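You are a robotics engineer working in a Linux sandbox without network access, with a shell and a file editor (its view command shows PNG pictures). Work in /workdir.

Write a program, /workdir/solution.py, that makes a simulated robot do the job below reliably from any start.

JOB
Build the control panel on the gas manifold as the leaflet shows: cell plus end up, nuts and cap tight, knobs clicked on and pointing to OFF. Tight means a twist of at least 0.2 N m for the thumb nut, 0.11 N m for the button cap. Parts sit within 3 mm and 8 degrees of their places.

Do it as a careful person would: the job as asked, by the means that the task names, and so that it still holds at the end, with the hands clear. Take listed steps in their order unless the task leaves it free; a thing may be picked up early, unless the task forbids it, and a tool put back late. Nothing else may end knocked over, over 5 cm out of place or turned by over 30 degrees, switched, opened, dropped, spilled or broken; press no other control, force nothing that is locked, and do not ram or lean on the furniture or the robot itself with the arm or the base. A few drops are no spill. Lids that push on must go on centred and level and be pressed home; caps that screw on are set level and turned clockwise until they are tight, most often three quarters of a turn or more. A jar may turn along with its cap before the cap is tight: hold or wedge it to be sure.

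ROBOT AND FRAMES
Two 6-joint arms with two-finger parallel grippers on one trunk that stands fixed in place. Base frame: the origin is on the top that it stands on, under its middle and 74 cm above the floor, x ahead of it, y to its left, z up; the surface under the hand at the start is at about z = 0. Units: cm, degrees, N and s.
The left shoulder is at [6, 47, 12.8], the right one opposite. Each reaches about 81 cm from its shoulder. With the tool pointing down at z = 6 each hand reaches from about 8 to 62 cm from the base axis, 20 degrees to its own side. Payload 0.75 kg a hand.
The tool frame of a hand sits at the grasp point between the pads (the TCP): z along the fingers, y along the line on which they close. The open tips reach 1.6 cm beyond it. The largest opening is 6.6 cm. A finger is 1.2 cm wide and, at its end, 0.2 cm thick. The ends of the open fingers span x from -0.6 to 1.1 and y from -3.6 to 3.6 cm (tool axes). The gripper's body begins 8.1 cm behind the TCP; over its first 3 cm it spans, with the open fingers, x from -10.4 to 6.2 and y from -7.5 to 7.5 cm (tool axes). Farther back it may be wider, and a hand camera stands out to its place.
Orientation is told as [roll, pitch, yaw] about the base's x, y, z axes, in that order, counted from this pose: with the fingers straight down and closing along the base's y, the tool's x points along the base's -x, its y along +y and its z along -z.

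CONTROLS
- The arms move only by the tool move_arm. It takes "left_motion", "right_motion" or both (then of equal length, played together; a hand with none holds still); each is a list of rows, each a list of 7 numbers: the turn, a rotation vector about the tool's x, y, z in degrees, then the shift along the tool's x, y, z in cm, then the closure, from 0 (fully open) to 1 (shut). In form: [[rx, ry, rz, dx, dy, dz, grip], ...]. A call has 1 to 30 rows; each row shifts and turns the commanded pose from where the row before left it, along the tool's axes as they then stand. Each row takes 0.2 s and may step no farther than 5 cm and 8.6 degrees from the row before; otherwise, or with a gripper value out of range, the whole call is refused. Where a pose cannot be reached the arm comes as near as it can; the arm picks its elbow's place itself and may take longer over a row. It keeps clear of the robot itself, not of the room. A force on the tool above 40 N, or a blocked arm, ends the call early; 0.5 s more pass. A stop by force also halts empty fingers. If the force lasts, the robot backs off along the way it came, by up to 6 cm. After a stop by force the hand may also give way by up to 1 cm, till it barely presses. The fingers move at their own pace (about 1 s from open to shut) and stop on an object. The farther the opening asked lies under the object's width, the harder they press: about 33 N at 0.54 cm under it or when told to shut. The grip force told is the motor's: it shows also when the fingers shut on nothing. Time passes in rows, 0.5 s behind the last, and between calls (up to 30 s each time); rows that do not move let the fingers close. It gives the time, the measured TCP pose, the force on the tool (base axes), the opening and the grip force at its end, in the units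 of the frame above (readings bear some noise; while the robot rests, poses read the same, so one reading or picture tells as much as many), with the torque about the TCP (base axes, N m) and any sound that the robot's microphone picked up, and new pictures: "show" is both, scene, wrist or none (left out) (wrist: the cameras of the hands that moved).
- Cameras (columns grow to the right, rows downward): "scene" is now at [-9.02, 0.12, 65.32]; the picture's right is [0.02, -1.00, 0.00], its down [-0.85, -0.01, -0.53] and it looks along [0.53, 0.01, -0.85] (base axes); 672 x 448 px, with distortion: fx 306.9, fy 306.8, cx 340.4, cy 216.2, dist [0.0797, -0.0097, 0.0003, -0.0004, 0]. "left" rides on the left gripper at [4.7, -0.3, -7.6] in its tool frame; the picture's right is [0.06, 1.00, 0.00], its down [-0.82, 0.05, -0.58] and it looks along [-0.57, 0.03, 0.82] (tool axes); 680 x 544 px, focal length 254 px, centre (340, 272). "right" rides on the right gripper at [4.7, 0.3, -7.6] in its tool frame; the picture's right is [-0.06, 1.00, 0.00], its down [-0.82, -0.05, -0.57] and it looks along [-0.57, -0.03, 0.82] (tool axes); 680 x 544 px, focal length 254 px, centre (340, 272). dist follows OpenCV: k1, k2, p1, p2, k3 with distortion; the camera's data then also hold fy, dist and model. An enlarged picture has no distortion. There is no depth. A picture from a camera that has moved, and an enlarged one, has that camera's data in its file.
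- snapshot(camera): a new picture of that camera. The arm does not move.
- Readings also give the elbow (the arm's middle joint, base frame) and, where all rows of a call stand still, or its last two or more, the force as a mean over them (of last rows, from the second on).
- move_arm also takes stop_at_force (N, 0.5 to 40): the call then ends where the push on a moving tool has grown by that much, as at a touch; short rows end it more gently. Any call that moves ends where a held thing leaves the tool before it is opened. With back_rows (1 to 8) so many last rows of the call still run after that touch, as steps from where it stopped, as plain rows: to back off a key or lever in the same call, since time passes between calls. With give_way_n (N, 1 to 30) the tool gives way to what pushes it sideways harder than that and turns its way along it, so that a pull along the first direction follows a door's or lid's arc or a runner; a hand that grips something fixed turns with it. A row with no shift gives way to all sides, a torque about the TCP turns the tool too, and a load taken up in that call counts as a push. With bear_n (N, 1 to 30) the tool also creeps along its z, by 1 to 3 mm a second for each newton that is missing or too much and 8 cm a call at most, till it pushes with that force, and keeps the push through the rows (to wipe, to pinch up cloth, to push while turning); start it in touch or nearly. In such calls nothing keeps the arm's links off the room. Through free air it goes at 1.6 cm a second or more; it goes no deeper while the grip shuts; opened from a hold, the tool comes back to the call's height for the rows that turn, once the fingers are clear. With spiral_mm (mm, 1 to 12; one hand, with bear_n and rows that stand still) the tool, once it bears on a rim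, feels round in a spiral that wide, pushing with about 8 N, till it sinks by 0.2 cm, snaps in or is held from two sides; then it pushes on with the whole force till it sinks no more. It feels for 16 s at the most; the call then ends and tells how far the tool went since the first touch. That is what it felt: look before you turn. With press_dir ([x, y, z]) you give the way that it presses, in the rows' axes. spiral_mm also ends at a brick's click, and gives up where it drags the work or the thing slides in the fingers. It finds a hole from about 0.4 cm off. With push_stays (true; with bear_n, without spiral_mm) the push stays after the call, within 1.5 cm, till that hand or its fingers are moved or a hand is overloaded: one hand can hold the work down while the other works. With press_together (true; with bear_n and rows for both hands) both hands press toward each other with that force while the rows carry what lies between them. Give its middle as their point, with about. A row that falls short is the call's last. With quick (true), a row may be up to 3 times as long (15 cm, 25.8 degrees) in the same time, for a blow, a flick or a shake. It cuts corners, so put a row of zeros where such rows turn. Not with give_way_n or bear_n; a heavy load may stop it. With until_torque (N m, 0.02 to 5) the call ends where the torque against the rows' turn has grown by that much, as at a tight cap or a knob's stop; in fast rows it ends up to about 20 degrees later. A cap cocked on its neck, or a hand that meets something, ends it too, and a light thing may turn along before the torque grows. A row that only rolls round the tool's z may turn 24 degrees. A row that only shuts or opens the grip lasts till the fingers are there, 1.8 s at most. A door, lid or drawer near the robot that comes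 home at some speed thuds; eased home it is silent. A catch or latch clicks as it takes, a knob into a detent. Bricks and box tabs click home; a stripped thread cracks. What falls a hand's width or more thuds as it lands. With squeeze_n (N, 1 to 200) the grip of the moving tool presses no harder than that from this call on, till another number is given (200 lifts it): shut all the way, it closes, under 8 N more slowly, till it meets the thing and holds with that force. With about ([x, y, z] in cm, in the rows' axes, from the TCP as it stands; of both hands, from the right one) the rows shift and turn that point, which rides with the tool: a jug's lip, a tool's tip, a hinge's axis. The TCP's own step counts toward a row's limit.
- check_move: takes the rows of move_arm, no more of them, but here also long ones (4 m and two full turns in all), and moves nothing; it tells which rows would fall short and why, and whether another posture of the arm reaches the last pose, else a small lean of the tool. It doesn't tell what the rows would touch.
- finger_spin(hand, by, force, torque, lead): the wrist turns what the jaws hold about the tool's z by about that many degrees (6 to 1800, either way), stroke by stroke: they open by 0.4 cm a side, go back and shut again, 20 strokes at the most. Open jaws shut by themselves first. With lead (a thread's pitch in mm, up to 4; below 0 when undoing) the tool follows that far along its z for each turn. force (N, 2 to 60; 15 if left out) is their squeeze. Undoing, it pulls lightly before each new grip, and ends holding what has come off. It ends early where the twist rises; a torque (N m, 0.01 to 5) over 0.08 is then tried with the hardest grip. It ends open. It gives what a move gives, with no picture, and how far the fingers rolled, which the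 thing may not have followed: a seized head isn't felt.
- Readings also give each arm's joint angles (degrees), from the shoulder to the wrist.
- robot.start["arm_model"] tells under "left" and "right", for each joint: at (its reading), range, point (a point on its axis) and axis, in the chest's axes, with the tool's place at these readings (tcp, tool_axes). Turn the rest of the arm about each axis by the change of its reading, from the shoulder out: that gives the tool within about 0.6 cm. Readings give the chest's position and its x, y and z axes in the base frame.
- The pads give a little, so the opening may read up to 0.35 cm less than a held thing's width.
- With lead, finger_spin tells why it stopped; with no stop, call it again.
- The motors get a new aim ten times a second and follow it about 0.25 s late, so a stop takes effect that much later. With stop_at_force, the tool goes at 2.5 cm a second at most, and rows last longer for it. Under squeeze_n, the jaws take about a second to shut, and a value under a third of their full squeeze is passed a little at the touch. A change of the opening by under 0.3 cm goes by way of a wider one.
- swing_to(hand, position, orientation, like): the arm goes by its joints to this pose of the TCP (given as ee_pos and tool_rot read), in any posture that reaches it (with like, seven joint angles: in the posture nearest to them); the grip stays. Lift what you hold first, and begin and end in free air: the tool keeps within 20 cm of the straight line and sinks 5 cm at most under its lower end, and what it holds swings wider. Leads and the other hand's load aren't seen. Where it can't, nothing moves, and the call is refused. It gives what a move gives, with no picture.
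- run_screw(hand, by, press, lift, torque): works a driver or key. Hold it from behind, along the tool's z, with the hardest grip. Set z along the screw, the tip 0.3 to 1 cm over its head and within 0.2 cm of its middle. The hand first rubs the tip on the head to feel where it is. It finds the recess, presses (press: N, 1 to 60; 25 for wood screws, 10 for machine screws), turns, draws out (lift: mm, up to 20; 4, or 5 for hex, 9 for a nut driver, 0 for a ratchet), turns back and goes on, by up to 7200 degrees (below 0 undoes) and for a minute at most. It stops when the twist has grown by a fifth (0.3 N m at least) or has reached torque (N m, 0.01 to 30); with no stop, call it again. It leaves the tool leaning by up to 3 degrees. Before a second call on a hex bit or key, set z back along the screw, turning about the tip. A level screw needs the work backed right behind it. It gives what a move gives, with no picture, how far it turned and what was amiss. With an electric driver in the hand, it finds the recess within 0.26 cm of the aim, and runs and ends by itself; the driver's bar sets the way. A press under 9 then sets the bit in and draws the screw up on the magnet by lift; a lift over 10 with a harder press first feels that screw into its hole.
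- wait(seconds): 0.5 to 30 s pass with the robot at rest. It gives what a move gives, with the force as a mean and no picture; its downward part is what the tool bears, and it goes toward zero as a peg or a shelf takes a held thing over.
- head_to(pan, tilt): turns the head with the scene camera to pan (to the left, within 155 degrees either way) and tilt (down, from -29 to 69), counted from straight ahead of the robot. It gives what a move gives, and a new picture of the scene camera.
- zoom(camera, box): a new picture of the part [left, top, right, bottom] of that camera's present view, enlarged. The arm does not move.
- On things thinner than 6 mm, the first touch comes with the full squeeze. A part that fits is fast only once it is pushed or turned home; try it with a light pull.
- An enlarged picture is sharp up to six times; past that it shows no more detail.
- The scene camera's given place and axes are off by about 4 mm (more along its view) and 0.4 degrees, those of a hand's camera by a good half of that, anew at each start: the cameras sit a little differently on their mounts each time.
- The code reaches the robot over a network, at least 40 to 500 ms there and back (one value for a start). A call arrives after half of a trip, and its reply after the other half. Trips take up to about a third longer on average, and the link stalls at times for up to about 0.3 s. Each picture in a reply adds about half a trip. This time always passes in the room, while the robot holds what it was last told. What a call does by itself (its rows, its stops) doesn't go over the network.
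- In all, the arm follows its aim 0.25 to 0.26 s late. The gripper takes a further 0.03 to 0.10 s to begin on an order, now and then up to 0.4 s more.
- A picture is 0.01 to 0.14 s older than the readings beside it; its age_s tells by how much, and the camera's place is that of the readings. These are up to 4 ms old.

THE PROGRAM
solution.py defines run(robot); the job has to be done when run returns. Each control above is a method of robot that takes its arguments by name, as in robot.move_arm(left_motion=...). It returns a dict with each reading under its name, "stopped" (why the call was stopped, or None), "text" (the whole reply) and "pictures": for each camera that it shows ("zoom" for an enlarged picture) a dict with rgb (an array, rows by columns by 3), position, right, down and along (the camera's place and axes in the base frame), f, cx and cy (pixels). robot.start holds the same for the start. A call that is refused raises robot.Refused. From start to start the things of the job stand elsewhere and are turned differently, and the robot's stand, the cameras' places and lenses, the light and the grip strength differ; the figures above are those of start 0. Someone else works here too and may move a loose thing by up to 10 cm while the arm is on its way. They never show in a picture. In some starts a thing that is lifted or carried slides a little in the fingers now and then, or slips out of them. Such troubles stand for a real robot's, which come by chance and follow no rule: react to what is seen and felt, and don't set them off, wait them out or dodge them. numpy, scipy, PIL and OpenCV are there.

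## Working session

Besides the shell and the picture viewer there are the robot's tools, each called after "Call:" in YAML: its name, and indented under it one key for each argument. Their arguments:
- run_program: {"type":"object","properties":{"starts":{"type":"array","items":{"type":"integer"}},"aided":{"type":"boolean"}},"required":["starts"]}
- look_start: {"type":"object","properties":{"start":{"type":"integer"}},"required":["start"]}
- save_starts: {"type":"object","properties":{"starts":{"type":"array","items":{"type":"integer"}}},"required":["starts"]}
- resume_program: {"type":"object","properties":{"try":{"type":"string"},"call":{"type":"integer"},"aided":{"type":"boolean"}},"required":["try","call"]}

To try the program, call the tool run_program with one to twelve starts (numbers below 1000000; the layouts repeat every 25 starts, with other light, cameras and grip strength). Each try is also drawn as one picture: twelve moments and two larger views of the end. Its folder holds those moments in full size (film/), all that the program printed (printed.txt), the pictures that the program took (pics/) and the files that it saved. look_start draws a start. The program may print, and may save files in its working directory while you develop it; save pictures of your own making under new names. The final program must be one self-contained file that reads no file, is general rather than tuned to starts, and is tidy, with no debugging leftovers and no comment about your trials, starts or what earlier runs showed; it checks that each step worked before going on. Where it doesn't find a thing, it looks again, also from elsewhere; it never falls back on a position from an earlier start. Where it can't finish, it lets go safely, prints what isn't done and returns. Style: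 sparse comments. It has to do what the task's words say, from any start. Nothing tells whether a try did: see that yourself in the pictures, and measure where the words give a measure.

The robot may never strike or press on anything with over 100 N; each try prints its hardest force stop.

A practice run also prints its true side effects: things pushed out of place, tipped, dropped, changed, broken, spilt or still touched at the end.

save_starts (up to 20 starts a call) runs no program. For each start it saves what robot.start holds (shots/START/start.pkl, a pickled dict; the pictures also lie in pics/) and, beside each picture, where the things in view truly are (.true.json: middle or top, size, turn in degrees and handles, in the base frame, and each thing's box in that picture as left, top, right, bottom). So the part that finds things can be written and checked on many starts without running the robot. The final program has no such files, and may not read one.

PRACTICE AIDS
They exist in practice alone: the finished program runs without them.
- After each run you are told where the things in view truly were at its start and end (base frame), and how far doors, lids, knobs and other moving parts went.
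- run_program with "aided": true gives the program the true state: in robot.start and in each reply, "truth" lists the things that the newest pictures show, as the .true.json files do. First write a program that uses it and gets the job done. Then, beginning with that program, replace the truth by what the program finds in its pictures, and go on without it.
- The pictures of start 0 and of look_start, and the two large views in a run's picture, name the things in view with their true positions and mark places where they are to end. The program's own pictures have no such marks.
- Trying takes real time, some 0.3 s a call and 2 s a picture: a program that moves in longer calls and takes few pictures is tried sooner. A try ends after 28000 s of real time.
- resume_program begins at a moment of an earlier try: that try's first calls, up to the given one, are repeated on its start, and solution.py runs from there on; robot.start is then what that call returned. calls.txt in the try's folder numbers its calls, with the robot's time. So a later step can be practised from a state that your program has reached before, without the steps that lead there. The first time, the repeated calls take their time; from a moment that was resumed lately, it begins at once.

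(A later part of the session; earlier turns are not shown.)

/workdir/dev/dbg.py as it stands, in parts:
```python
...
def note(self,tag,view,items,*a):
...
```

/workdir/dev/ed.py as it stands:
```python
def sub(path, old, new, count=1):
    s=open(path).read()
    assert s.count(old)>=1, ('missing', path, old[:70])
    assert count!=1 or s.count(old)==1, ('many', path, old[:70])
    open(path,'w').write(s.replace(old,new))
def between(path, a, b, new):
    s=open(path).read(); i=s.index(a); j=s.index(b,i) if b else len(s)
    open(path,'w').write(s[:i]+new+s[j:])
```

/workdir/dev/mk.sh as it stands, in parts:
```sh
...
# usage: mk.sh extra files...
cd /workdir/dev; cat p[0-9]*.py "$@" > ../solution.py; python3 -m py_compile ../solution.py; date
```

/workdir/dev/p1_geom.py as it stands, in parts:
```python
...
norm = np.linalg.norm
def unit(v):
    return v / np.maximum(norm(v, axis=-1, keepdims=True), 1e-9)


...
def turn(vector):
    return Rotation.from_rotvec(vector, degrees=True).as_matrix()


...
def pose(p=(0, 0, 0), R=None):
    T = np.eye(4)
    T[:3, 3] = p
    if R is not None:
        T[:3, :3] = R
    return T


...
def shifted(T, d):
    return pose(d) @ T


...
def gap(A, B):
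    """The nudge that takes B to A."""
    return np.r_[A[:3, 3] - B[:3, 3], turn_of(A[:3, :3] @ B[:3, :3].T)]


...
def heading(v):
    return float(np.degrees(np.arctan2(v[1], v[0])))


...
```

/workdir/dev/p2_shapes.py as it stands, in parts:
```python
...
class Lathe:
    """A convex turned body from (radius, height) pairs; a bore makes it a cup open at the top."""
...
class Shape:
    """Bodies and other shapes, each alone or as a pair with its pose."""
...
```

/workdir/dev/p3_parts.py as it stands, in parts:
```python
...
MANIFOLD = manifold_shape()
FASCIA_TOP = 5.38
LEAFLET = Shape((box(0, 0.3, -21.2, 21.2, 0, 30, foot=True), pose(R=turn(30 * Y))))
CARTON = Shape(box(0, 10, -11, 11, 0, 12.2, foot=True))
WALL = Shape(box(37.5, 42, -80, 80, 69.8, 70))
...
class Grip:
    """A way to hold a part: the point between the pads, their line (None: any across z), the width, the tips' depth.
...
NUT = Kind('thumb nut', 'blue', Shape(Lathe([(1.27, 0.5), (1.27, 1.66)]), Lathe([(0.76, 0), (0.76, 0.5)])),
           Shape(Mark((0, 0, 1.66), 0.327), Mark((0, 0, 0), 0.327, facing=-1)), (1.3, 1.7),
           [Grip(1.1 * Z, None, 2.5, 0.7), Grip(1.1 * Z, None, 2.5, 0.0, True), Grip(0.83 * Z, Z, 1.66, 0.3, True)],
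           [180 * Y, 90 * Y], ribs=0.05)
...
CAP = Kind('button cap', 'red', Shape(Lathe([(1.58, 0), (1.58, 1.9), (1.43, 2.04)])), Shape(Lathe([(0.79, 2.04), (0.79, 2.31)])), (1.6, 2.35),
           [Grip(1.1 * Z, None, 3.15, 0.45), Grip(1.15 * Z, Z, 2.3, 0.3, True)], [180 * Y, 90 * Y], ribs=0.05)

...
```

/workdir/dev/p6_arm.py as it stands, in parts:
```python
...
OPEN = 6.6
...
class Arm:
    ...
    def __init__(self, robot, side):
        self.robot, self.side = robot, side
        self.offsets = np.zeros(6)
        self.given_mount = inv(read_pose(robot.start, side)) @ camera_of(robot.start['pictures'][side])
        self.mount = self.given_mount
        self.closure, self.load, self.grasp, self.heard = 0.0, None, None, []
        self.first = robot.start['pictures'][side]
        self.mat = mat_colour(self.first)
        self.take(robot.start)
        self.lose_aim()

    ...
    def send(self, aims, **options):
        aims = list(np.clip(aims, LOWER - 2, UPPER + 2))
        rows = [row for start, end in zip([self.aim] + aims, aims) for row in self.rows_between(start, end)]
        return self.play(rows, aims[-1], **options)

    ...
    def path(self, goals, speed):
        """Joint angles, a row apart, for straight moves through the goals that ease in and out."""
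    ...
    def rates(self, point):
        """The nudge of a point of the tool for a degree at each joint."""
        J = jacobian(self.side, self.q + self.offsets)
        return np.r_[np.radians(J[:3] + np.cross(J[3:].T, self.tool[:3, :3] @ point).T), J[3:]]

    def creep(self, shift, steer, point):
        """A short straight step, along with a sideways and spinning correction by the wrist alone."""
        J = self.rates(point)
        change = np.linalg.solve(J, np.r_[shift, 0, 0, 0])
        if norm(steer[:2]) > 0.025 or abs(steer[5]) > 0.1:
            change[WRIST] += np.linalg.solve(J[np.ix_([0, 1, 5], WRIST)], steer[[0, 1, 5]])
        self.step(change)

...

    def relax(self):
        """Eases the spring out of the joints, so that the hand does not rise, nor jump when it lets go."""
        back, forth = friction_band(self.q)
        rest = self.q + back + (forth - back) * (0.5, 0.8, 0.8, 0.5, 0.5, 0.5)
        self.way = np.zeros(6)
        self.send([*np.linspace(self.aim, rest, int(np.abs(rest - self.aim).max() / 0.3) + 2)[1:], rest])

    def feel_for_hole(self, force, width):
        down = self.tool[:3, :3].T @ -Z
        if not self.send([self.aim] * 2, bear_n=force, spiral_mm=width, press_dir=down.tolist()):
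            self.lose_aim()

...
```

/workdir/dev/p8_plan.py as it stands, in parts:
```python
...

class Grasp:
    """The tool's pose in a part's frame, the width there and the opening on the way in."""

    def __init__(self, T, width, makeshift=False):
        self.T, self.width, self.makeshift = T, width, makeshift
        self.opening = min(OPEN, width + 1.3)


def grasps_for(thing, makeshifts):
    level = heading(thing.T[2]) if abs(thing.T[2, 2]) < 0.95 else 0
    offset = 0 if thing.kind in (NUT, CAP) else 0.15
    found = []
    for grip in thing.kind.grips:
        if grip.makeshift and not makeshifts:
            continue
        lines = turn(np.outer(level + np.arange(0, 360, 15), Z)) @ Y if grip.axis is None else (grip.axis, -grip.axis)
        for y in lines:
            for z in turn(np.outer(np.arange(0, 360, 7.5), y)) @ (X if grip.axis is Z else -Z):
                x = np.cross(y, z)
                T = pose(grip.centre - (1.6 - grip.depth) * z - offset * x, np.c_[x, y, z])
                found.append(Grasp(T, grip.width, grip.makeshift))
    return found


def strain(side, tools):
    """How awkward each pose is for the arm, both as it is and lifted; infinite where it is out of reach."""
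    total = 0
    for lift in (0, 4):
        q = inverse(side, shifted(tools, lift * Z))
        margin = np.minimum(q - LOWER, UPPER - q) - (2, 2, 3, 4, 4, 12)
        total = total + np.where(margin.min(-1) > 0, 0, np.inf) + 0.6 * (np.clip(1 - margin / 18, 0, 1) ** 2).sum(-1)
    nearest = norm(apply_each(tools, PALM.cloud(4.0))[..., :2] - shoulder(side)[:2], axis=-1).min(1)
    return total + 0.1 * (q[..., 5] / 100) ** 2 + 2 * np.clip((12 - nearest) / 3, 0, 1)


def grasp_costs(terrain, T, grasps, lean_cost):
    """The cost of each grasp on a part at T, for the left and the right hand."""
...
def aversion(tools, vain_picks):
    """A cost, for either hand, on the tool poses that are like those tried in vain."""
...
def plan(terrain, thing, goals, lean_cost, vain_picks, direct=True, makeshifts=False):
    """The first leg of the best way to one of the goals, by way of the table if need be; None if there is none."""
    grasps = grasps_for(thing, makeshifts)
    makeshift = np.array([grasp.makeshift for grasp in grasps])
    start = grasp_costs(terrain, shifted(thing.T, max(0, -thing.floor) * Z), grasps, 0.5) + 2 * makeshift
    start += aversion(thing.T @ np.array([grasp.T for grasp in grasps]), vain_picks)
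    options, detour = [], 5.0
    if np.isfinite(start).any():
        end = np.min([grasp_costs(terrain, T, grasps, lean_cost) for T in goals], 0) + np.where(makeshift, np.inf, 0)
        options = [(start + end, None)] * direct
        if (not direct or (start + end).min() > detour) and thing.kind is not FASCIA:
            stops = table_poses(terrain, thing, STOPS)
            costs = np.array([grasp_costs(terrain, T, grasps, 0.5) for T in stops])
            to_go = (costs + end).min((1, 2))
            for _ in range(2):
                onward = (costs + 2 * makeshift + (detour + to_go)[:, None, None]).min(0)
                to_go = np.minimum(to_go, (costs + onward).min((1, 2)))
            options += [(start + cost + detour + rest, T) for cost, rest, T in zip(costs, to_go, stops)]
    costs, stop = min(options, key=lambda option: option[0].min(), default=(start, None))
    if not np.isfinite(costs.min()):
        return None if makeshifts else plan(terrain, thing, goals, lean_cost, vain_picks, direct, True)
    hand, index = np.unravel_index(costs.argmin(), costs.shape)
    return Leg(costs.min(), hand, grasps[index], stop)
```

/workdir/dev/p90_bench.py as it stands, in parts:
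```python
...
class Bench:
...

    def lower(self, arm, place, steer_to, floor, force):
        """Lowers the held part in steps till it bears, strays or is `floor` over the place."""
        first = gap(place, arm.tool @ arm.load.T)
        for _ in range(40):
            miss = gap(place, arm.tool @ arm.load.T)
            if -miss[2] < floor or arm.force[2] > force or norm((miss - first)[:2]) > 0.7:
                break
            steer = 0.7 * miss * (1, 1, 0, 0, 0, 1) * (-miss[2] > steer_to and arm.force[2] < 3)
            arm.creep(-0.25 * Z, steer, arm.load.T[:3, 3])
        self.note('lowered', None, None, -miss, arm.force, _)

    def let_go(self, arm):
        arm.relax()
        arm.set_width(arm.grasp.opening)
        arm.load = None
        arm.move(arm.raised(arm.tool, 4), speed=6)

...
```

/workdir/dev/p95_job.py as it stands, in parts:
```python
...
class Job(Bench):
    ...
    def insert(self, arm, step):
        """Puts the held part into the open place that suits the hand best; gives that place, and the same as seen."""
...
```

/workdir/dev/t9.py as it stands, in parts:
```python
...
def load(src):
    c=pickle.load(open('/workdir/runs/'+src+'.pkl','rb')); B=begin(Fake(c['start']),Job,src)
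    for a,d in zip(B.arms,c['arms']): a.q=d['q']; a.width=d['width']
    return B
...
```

```bash
cd /workdir/dev && cat > /tmp/ed3.py <<'EOF'
import sys; sys.path.insert(0,'/workdir/dev')
from ed import *
# --- relax by the force reading
between('p6_arm.py','    def relax(self):','    def feel_for_hole','''    def relax(self):
        """Eases off till the force is as in free air, so that the hand stays put when it lets go."""
        for _ in range(14):
            push = self.force - self.idle_force
            if norm(push[:2]) < 3 and abs(push[2] - 1) < 2:
                break
            self.way = np.zeros(6)
            self.send([self.aim + np.linalg.solve(self.rates(Z), np.r_[0.13 * unit(push - Z), 0, 0, 0])])

''')
sub('p6_arm.py','''        self.first = robot.start['pictures'][side]
''','''        self.idle_force = np.zeros(3)
        self.first = robot.start['pictures'][side]
''')
# --- plan
between('p8_plan.py','class Grasp:','def strain(','''class Grasp:
    """The tool's pose in a part's frame, the width there and the opening on the way in."""

    def __init__(self, T, width, makeshift=False, spare=1.3):
        self.T, self.width, self.makeshift = T, width, makeshift
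        self.opening = min(OPEN, width + spare)


def grasps_for(thing, makeshifts, tight=False):
    """The grasps on a part; those for a tight spot are more finely spaced and open less."""
    level = heading(thing.T[2]) if abs(thing.T[2, 2]) < 0.95 else 0
    offset = 0 if thing.kind in (NUT, CAP) else 0.15
    yaws, leans, spare = (np.arange(0, 360, 5), np.arange(0, 360, 3.75), 0.8) if tight else (np.arange(0, 360, 15), np.arange(0, 360, 7.5), 1.3)
    found = []
    for grip in thing.kind.grips:
        if grip.makeshift and not makeshifts:
            continue
        lines = turn(np.outer(level + yaws, Z)) @ Y if grip.axis is None else (grip.axis, -grip.axis)
        for y in lines:
            for z in turn(np.outer(leans, y)) @ (X if grip.axis is Z else -Z):
                x = np.cross(y, z)
                T = pose(grip.centre - (1.6 - grip.depth) * z - offset * x, np.c_[x, y, z])
                found.append(Grasp(T, grip.width, grip.makeshift or tight, spare))
    return found


''')
sub('p8_plan.py','''        total = total + np.where(margin.min(-1) > 0, 0, np.inf) + 0.6 * (np.clip(1 - margin / 18, 0, 1) ** 2).sum(-1)
''','''        total = total + np.where(margin.min(-1) > 0, 0, np.inf) + 0.6 * (np.clip(1 - margin / 18, 0, 1) ** 2).sum(-1)
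        total += np.clip((36 - q[:, 2]) / 14, 0, 1)
''')
sub('p8_plan.py','''    grasps = grasps_for(thing, makeshifts)
    makeshift = np.array([grasp.makeshift for grasp in grasps])
    start = grasp_costs(terrain, shifted(thing.T, max(0, -thing.floor) * Z), grasps, 0.5) + 2 * makeshift
    start += aversion(thing.T @ np.array([grasp.T for grasp in grasps]), vain_picks)
''','''    grasps, lying = grasps_for(thing, makeshifts), shifted(thing.T, max(0, -thing.floor) * Z)
    if makeshifts and np.isfinite(grasp_costs(terrain, lying, grasps, 0.5)).sum() < 10:
        tight = grasps_for(thing, True, tight=True)
        grasps += [tight[i] for i in np.argsort(grasp_costs(terrain, lying, tight, 0.5).min(0))[:60]]
    makeshift = np.array([grasp.makeshift for grasp in grasps])
    start = grasp_costs(terrain, lying, grasps, 0.5) + 2 * makeshift
    start += aversion(lying @ np.array([grasp.T for grasp in grasps]), vain_picks)
''')
sub('p3_parts.py','''[Grip(1.1 * Z, None, 3.15, 0.45), Grip(1.15 * Z, Z, 2.3, 0.3, True)], [180 * Y, 90 * Y], ribs=0.05)''',
 '''[Grip(1.1 * Z, None, 3.15, 0.45), Grip(1.15 * Z, Z, 2.3, 0.3, True), Grip(2.15 * Z, None, 1.58, 0.0, True)],
           [180 * Y, 90 * Y], ribs=0.05)''')
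sub('p3_parts.py','''FASCIA_TOP = 5.38
''','''FASCIA_TOP = 5.38
MOUTH = Shape(Lathe([(1.075, 3.4), (1.075, 4.32)], bore=0.75, foot=False))
''')
# --- bench
between('p90_bench.py','    def lower(self, arm, place','    def let_go','''    def lower(self, arm, place, steer_to, floor, force):
        """Lowers the held part in steps till it bears, strays or is `floor` over the place, steering it down to `steer_to`."""
        first, pauses = gap(place, arm.tool @ arm.load.T), 0
        for _ in range(45):
            miss = gap(place, arm.tool @ arm.load.T)
            if -miss[2] < floor or arm.force[2] > force or norm((miss - first)[:2]) > 0.7:
                break
            steering = -miss[2] > steer_to and arm.force[2] < arm.idle_force[2] + 2.5
            pause = steering and -miss[2] < steer_to + 0.45 and norm(miss[:2]) > 0.05 and pauses < 5
            pauses += pause
            arm.creep(-0.25 * Z * (not pause), 0.75 * miss * (1, 1, 0, 0, 0, 1) * steering, arm.load.T[:3, 3])
            if steering and not pause:
                arm.idle_force[:2] = arm.force[:2] if arm.force[2] < arm.idle_force[2] + 1.5 else arm.idle_force[:2]
        self.note('lowered', None, None, -miss, arm.force, _, pauses, arm.idle_force)

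''')
EOF
echo
```

```text
(no output)
```

```bash
cd /workdir/dev; wc -l p*.py dbg.py; cat /tmp/ed3.py
```

```text
    92 p1_geom.py
   207 p2_shapes.py
   136 p3_parts.py
   216 p4_fit.py
    57 p5_kin.py
   270 p6_arm.py
    55 p70_calib.py
   169 p71_find.py
   160 p8_plan.py
   359 p90_bench.py
   263 p95_job.py
    63 dbg.py
  2047 total
import sys; sys.path.insert(0,'/workdir/dev')
from ed import *
# --- relax by the force reading
between('p6_arm.py','    def relax(self):','    def feel_for_hole','''    def relax(self):
        """Eases off till the force is as in free air, so that the hand stays put when it lets go."""
        for _ in range(14):
            push = self.force - self.idle_force
            if norm(push[:2]) < 3 and abs(push[2] - 1) < 2:
                break
            self.way = np.zeros(6)
            self.send([self.aim + np.linalg.solve(self.rates(Z), np.r_[0.13 * unit(push - Z), 0, 0, 0])])

''')
sub('p6_arm.py','''        self.first = robot.start['pictures'][side]
''','''        self.idle_force = np.zeros(3)
        self.first = robot.start['pictures'][side]
''')
# --- plan
between('p8_plan.py','class Grasp:','def strain(','''class Grasp:
    """The tool's pose in a part's frame, the width there and the opening on the way in."""

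    def __init__(self, T, width, makeshift=False, spare=1.3):
        self.T, self.width, self.makeshift = T, width, makeshift
        self.opening = min(OPEN, width + spare)


def grasps_for(thing, makeshifts, tight=False):
    """The grasps on a part; those for a tight spot are more finely spaced and open less."""
    level = heading(thing.T[2]) if abs(thing.T[2, 2]) < 0.95 else 0
    offset = 0 if thing.kind in (NUT, CAP) else 0.15
    yaws, leans, spare = (np.arange(0, 360, 5), np.arange(0, 360, 3.75), 0.8) if tight else (np.arange(0, 360, 15), np.arange(0, 360, 7.5), 1.3)
    found = []
    for grip in thing.kind.grips:
        if grip.makeshift and not makeshifts:
            continue
        lines = turn(np.outer(level + yaws, Z)) @ Y if grip.axis is None else (grip.axis, -grip.axis)
        for y in lines:
            for z in turn(np.outer(leans, y)) @ (X if grip.axis is Z else -Z):
                x = np.cross(y, z)
                T = pose(grip.centre - (1.6 - grip.depth) * z - offset * x, np.c_[x, y, z])
                found.append(Grasp(T, grip.width, grip.makeshift or tight, spare))
    return found


''')
sub('p8_plan.py','''        total = total + np.where(margin.min(-1) > 0, 0, np.inf) + 0.6 * (np.clip(1 - margin / 18, 0, 1) ** 2).sum(-1)
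''','''        total = total + np.where(margin.min(-1) > 0, 0, np.inf) + 0.6 * (np.clip(1 - margin / 18, 0, 1) ** 2).sum(-1)
        total += np.clip((36 - q[:, 2]) / 14, 0, 1)
''')
sub('p8_plan.py','''    grasps = grasps_for(thing, makeshifts)
    makeshift = np.array([grasp.makeshift for grasp in grasps])
    start = grasp_costs(terrain, shifted(thing.T, max(0, -thing.floor) * Z), grasps, 0.5) + 2 * makeshift
    start += aversion(thing.T @ np.array([grasp.T for grasp in grasps]), vain_picks)
''','''    grasps, lying = grasps_for(thing, makeshifts), shifted(thing.T, max(0, -thing.floor) * Z)
    if makeshifts and np.isfinite(grasp_costs(terrain, lying, grasps, 0.5)).sum() < 10:
        tight = grasps_for(thing, True, tight=True)
        grasps += [tight[i] for i in np.argsort(grasp_costs(terrain, lying, tight, 0.5).min(0))[:60]]
    makeshift = np.array([grasp.makeshift for grasp in grasps])
    start = grasp_costs(terrain, lying, grasps, 0.5) + 2 * makeshift
    start += aversion(lying @ np.array([grasp.T for grasp in grasps]), vain_picks)
''')
sub('p3_parts.py','''[Grip(1.1 * Z, None, 3.15, 0.45), Grip(1.15 * Z, Z, 2.3, 0.3, True)], [180 * Y, 90 * Y], ribs=0.05)''',
 '''[Grip(1.1 * Z, None, 3.15, 0.45), Grip(1.15 * Z, Z, 2.3, 0.3, True), Grip(2.15 * Z, None, 1.58, 0.0, True)],
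           [180 * Y, 90 * Y], ribs=0.05)''')
sub('p3_parts.py','''FASCIA_TOP = 5.38
''','''FASCIA_TOP = 5.38
MOUTH = Shape(Lathe([(1.075, 3.4), (1.075, 4.32)], bore=0.75, foot=False))
''')
# --- bench
between('p90_bench.py','    def lower(self, arm, place','    def let_go','''    def lower(self, arm, place, steer_to, floor, force):
        """Lowers the held part in steps till it bears, strays or is `floor` over the place, steering it down to `steer_to`."""
        first, pauses = gap(place, arm.tool @ arm.load.T), 0
        for _ in range(45):
            miss = gap(place, arm.tool @ arm.load.T)
            if -miss[2] < floor or arm.force[2] > force or norm((miss - first)[:2]) > 0.7:
                break
            steering = -miss[2] > steer_to and arm.force[2] < arm.idle_force[2] + 2.5
            pause = steering and -miss[2] < steer_to + 0.45 and norm(miss[:2]) > 0.05 and pauses < 5
            pauses += pause
            arm.creep(-0.25 * Z * (not pause), 0.75 * miss * (1, 1, 0, 0, 0, 1) * steering, arm.load.T[:3, 3])
            if steering and not pause:
                arm.idle_force[:2] = arm.force[:2] if arm.force[2] < arm.idle_force[2] + 1.5 else arm.idle_force[:2]
        self.note('lowered', None, None, -miss, arm.force, _, pauses, arm.idle_force)

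''')
```

```bash
cd /workdir/dev; cat p6_arm.py
```

```text
# ---------------------------------------------------------------- an arm

OPEN = 6.6
WRIST, ALL_JOINTS = [3, 4, 5], [0, 1, 2, 3, 4, 5]


FINGER_LEVELS = ((1.6, -0.23, 0.75, 0.0, 0.22), (-2.9, -1.88, 1.7, 0.44, 2.1), (-5.2, -3.1, 2.6, 0.6, 2.7),
                 (-6.6, -3.3, 2.7, 0.7, 2.8))
PALM = Shape(box(-3.2, 2.6, -7.5, 7.5, -12.2, -8.4), box(-3.5, 3, -3, 3, -17, -12), box(-11, -3, -2.6, 2.6, -15.5, -9.8),
             box(2.5, 6.4, -1.7, 1.7, -11, -6.9), box(-4.5, 4.5, -4.5, 4.5, -24, -14))


@functools.cache
def fingers(width, margin=0.0):
    """Both fingers in the tool's frame, from their height, x span and y span at some levels."""
    return Shape(*[Hull([(x, s * (width / 2 + y), z + margin) for z, x0, x1, y0, y1 in levels
                         for x in (x0 - margin, x1 + margin) for y in (y0 - margin, y1 + margin)])
                   for s in (1, -1) for levels in zip(FINGER_LEVELS, FINGER_LEVELS[1:])])


def finger_outlines(width):
    ends = (((0.65, -0.013, 1.59), (-0.13, -0.013, 1.59)), ((-0.3, 0.007, 1.39), (-1.3, 0.284, -1.41)),
            ((0.783, 0.267, 1.44), (1.078, 0.885, -0.01)))
    return Shape(*[Wire(*(np.array(pair) + width / 2 * Y) * (1, s, 1)) for pair in ends for s in (1, -1)])


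def friction_band(q):
    """How far each joint's aim must lie from its angle to move it back, and forth, against weight and friction."""
    reach = UPPER_ARM * np.sin(np.radians(q[1])) + FOREARM * np.sin(np.radians(q[1] + q[2]))
    return np.array([[-0.14, -0.13 - 0.05 * reach, -0.78, -0.14, -0.24, -0.16],
                     [0.17, 0.68 - 0.02 * reach, -0.02, 0.15, 0.22, 0.17]])


class Trouble(Exception):
    """A step did not go as planned."""


class Arm:
    """Moves a hand in true poses, making up for the joints' offsets and friction."""

    def __init__(self, robot, side):
        self.robot, self.side = robot, side
        self.offsets = np.zeros(6)
        self.given_mount = inv(read_pose(robot.start, side)) @ camera_of(robot.start['pictures'][side])
        self.mount = self.given_mount
        self.closure, self.load, self.grasp, self.heard = 0.0, None, None, []
        self.first = robot.start['pictures'][side]
        self.mat = mat_colour(self.first)
        self.take(robot.start)
        self.lose_aim()

    def take(self, reply):
        self.reply = reply
        self.q = inverse(self.side, read_pose(reply, self.side))
        self.width = reply[self.side + '_grip_width']
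        self.force = np.array(reply[self.side + '_force'])
        self.twist = -read_pose(reply, self.side)[:3, 2] @ reply[self.side + '_torque']
        if reply.get('heard'):
            self.heard += re.findall('snap|click|pop', str(reply['heard']))
        return reply

    def lose_aim(self):
        self.aim, self.way, self.aim_known = self.q.copy(), np.zeros(6), False

    @property
    def tool(self):
        return forward(self.side, self.q + self.offsets)

    @property
    def clicked(self):
        return bool(self.heard) and not self.popped

    @property
    def popped(self):
        return self.heard[-1:] == ['pop']

    def holds(self, grasp):
        return abs(self.width + 0.12 - grasp.width) < 0.35

    def joints_for(self, T):
        return inverse(self.side, T) - self.offsets

    def reaches(self, T, margin=0.0):
        q = self.joints_for(T)
        return bool((q > LOWER + margin).all() and (q < UPPER - margin).all())

    def rows_between(self, start, end):
        step = inv(forward(self.side, start)) @ forward(self.side, end)
        if norm(step[:3, 3]) < 4.7 and norm(turn_of(step)) < 8.3:
            return [[*map(float, turn_of(step)), *map(float, step[:3, 3]), self.closure]]
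        return self.rows_between(start, (start + end) / 2) + self.rows_between((start + end) / 2, end)

    def play(self, rows, aim, **options):
        """Plays rows that lead to a joint aim. Returns why they ended early, or None."""
        for i in range(0, len(rows), 30):
            reply = self.take(self.robot.move_arm(**{self.side + '_motion': rows[i:i + 30]}, **options))
            short = [key for key in reply if 'out of reach' in key or 'short' in key]
            if reply['stopped'] or short:
                self.lose_aim()
                reason = reply['stopped'] or short[0]
                self.load = None if 'left the tool' in reason else self.load
                return reason
        self.aim = aim.copy()
        return None

    def send(self, aims, **options):
        aims = list(np.clip(aims, LOWER - 2, UPPER + 2))
        rows = [row for start, end in zip([self.aim] + aims, aims) for row in self.rows_between(start, end)]
        return self.play(rows, aims[-1], **options)

    def roll(self, angle, pace, **options):
        """Turns the wrist alone, by about `pace` degrees a row."""
        n = int(abs(angle) / pace) + 1
        self.way[5] = np.sign(angle)
        return self.play([[0, 0, float(angle / n), 0, 0, 0, self.closure]] * n, self.aim + angle * np.eye(6)[5], **options)

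    def set_aim(self):
        """Restores the knowledge of the commanded pose; the hand must be in free air."""
        T = forward(self.side, self.q + friction_band(self.q).mean(0))
        angles = Rotation.from_matrix(T[:3, :3] @ DOWN).as_euler('xyz', degrees=True)
        self.take(self.robot.swing_to(hand=self.side, position=T[:3, 3].tolist(), orientation=angles.tolist(),
                                      like=list(self.reply[self.side + '_joint angles'])))
        self.aim, self.way, self.aim_known = inverse(self.side, T), np.zeros(6), True

    def follow(self, path, **options):
        """Leads the joints along a path of angles, each aim ahead of its joint by the friction band."""
        aims, turned, way = [], self.q.copy(), np.zeros(6)
        for q in path:
            moved = np.abs(q - turned) > 0.08
            way, turned = np.where(moved, np.sign(q - turned), way), np.where(moved, q, turned)
            aims.append(q + np.where(way == 0, self.aim - self.q, np.where(way < 0, *friction_band(q))))
        self.way = np.where(way == 0, self.way, way)
        return self.send(aims + aims[-1:], **options)

    def straight(self, A, B, spacing=0.25):
        """True joint angles along the line from A to B, where it is within reach."""
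        start, end = inverse(self.side, A), inverse(self.side, B)
        n = int(max(norm(B[:3, 3] - A[:3, 3]), np.abs(end - start).max() / 5) / spacing) + 2
        s = np.linspace(0, 1, n)[:, None]
        blend = start + s * (end - start)
        poses = np.array([forward(self.side, q) for q in blend])
        poses[:, :3, 3] = A[:3, 3] + s * (B[:3, 3] - A[:3, 3])
        q = inverse(self.side, poses)
        return np.where(((q > LOWER) & (q < UPPER)).all(), q, blend)

    def path(self, goals, speed):
        """Joint angles, a row apart, for straight moves through the goals that ease in and out."""
        rows = []
        for A, B in zip([self.tool, *goals], goals):
            points = self.straight(A, B, 0.6)
            poses = [forward(self.side, q) for q in points]
            steps = np.array([gap(b, a) for a, b in zip(poses, poses[1:])])
            effort = np.r_[0, np.cumsum(np.maximum(norm(steps[:, :3], axis=1) / speed, norm(steps[:, 3:], axis=1) / 38) + 1e-6)]
            if effort[-1] < 0.01 and B is not goals[-1]:
                continue
            n = int(effort[-1] / 0.2) + 2
            pace = np.minimum(np.minimum(np.arange(n) + 0.7, np.arange(n)[::-1] + 0.45), 1)
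            marks = np.cumsum(pace) / pace.sum() * effort[-1]
            rows += list(np.array([np.interp(marks, effort, column) for column in points.T]).T - self.offsets)
        return rows

    def move(self, *goals, speed=18.0, **options):
        stopped = self.follow(self.path(goals, speed), **options)
        if stopped:
            raise Trouble(stopped)

    def raised(self, T, height):
        """T lifted, and drawn in toward the shoulder as far as that takes."""
        T = shifted(T, height * Z)
        w = T[:3, 3] - HAND * T[:3, 2] - shoulder(self.side)
        spare = np.sqrt(max(60.0 ** 2 - w[2] ** 2, 0)) - norm(w[:2])
        return shifted(T, min(spare, 0) * unit(w * (1, 1, 0)))

    def looking_at(self, point, yaw, lean, distance):
        R = tool_axes(yaw, lean)
        return pose(point - distance * R @ turn(-13 * Y) @ Z - R @ self.mount[:3, 3], R)

    def miss(self, goal, point):
        """How far the given point of the tool, and its attitude, are from the goal."""
        return gap(goal @ pose(point), self.tool @ pose(point))

    def rates(self, point):
        """The nudge of a point of the tool for a degree at each joint."""
        J = jacobian(self.side, self.q + self.offsets)
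        return np.r_[np.radians(J[:3] + np.cross(J[3:].T, self.tool[:3, :3] @ point).T), J[3:]]

    def creep(self, shift, steer, point):
        """A short straight step, along with a sideways and spinning correction by the wrist alone."""
        J = self.rates(point)
        change = np.linalg.solve(J, np.r_[shift, 0, 0, 0])
        if norm(steer[:2]) > 0.025 or abs(steer[5]) > 0.1:
            change[WRIST] += np.linalg.solve(J[np.ix_([0, 1, 5], WRIST)], steer[[0, 1, 5]])
        self.step(change)

    def trim(self, goal, point=(0, 0, 0), side=0.08, height=0.2, tilt=1.2, spin=1.0):
        """Closes in on the goal, with as few of the big, sticky joints as will do, and at last with none."""
        limits = np.array([side, side, height, tilt, tilt, spin])
        for attempt in range(6):
            miss = self.miss(goal, point) / limits
            if attempt >= 3:
                miss[2:5] = 0
            if max(norm(miss[:2]), abs(miss[2]), norm(miss[3:5]), abs(miss[5])) < 1:
                return
            J = self.rates(point) / limits[:, None]
            for joints in (WRIST, [1] + WRIST, [0] + WRIST, [0, 1] + WRIST, [1, 2] + WRIST, ALL_JOINTS):
                step = np.zeros(6)
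                step[joints] = np.linalg.lstsq(J[:, joints], miss, rcond=None)[0]
                left = miss - J @ step
                if max(abs(left[2]), norm(left[3:5])) < 0.75 or attempt >= 3:
                    break
            self.step(step)

    def step(self, change, **options):
        """A small change of the joints' angles; joints that are not asked to move keep their aim."""
        way = np.where(np.abs(change) > 0.04, np.sign(change), 0)
        back, forth = friction_band(self.q)
        fresh = self.q + change + (back + forth) / 2 + 0.85 * way * (forth - back) / 2
        aim = np.where(way == 0, self.aim, np.where(way == self.way, self.aim + change, fresh))
        self.way = np.where(way == 0, self.way, way)
        stopped = self.send([(self.aim + aim) / 2, aim], **options)
        if stopped:
            raise Trouble(stopped)

    def relax(self):
        """Eases the spring out of the joints, so that the hand does not rise, nor jump when it lets go."""
        back, forth = friction_band(self.q)
        rest = self.q + back + (forth - back) * (0.5, 0.8, 0.8, 0.5, 0.5, 0.5)
        self.way = np.zeros(6)
        self.send([*np.linspace(self.aim, rest, int(np.abs(rest - self.aim).max() / 0.3) + 2)[1:], rest])

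    def feel_for_hole(self, force, width):
        down = self.tool[:3, :3].T @ -Z
        if not self.send([self.aim] * 2, bear_n=force, spiral_mm=width, press_dir=down.tolist()):
            self.lose_aim()

    def set_width(self, width, squeeze=200):
        self.closure = float(np.clip(1 - width / OPEN, 0, 1))
        self.send([self.aim], squeeze_n=squeeze)

    def shoot(self, around=None, size=0.0):
        """A picture from the hand, enlarged to about `size` cm around a point if one is given."""
        if around is None:
            picture = self.robot.snapshot(camera=self.side)['pictures'][self.side]
        else:
            picture = enlarge(self.robot, self.side, self.first, apply(inv(self.tool @ self.mount), around), size)
        view = View(picture)
        view.mat = self.mat
        view.q, view.width = inverse(self.side, view.camera @ inv(self.given_mount)), self.width
        self.place_view(view)
        return view

    def place_view(self, view):
        view.tool = forward(self.side, view.q + self.offsets)
        view.camera = view.tool @ self.mount
        view.cover = [(fingers(round(view.width, 1), 0.07), view.tool)]
        view.blind[:] = 0
        for body, _, _ in view.cover[0][0].members:
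            outline = cv2.convexHull(view.project(apply(view.tool, body.corners)).astype(np.int32))
            cv2.fillConvexPoly(view.blind, outline, 1)


def enlarge(robot, camera, lens, point, height):
    """An enlarged picture about `height` cm high around a point given in the camera's frame."""
    size = np.array(lens['rgb'].shape[1::-1])
    half = size / 2 * np.clip(height / point[2] * lens['f'] / size[1], 1 / 6, 0.95)
    centre = np.clip(point[:2] / point[2] * lens['f'] + (lens['cx'], lens['cy']), half, size - half)
    corners = [int(round(v)) for v in (*(centre - half), *(centre + half))]
    return robot.zoom(camera=camera, box=corners)['pictures']['zoom']
```

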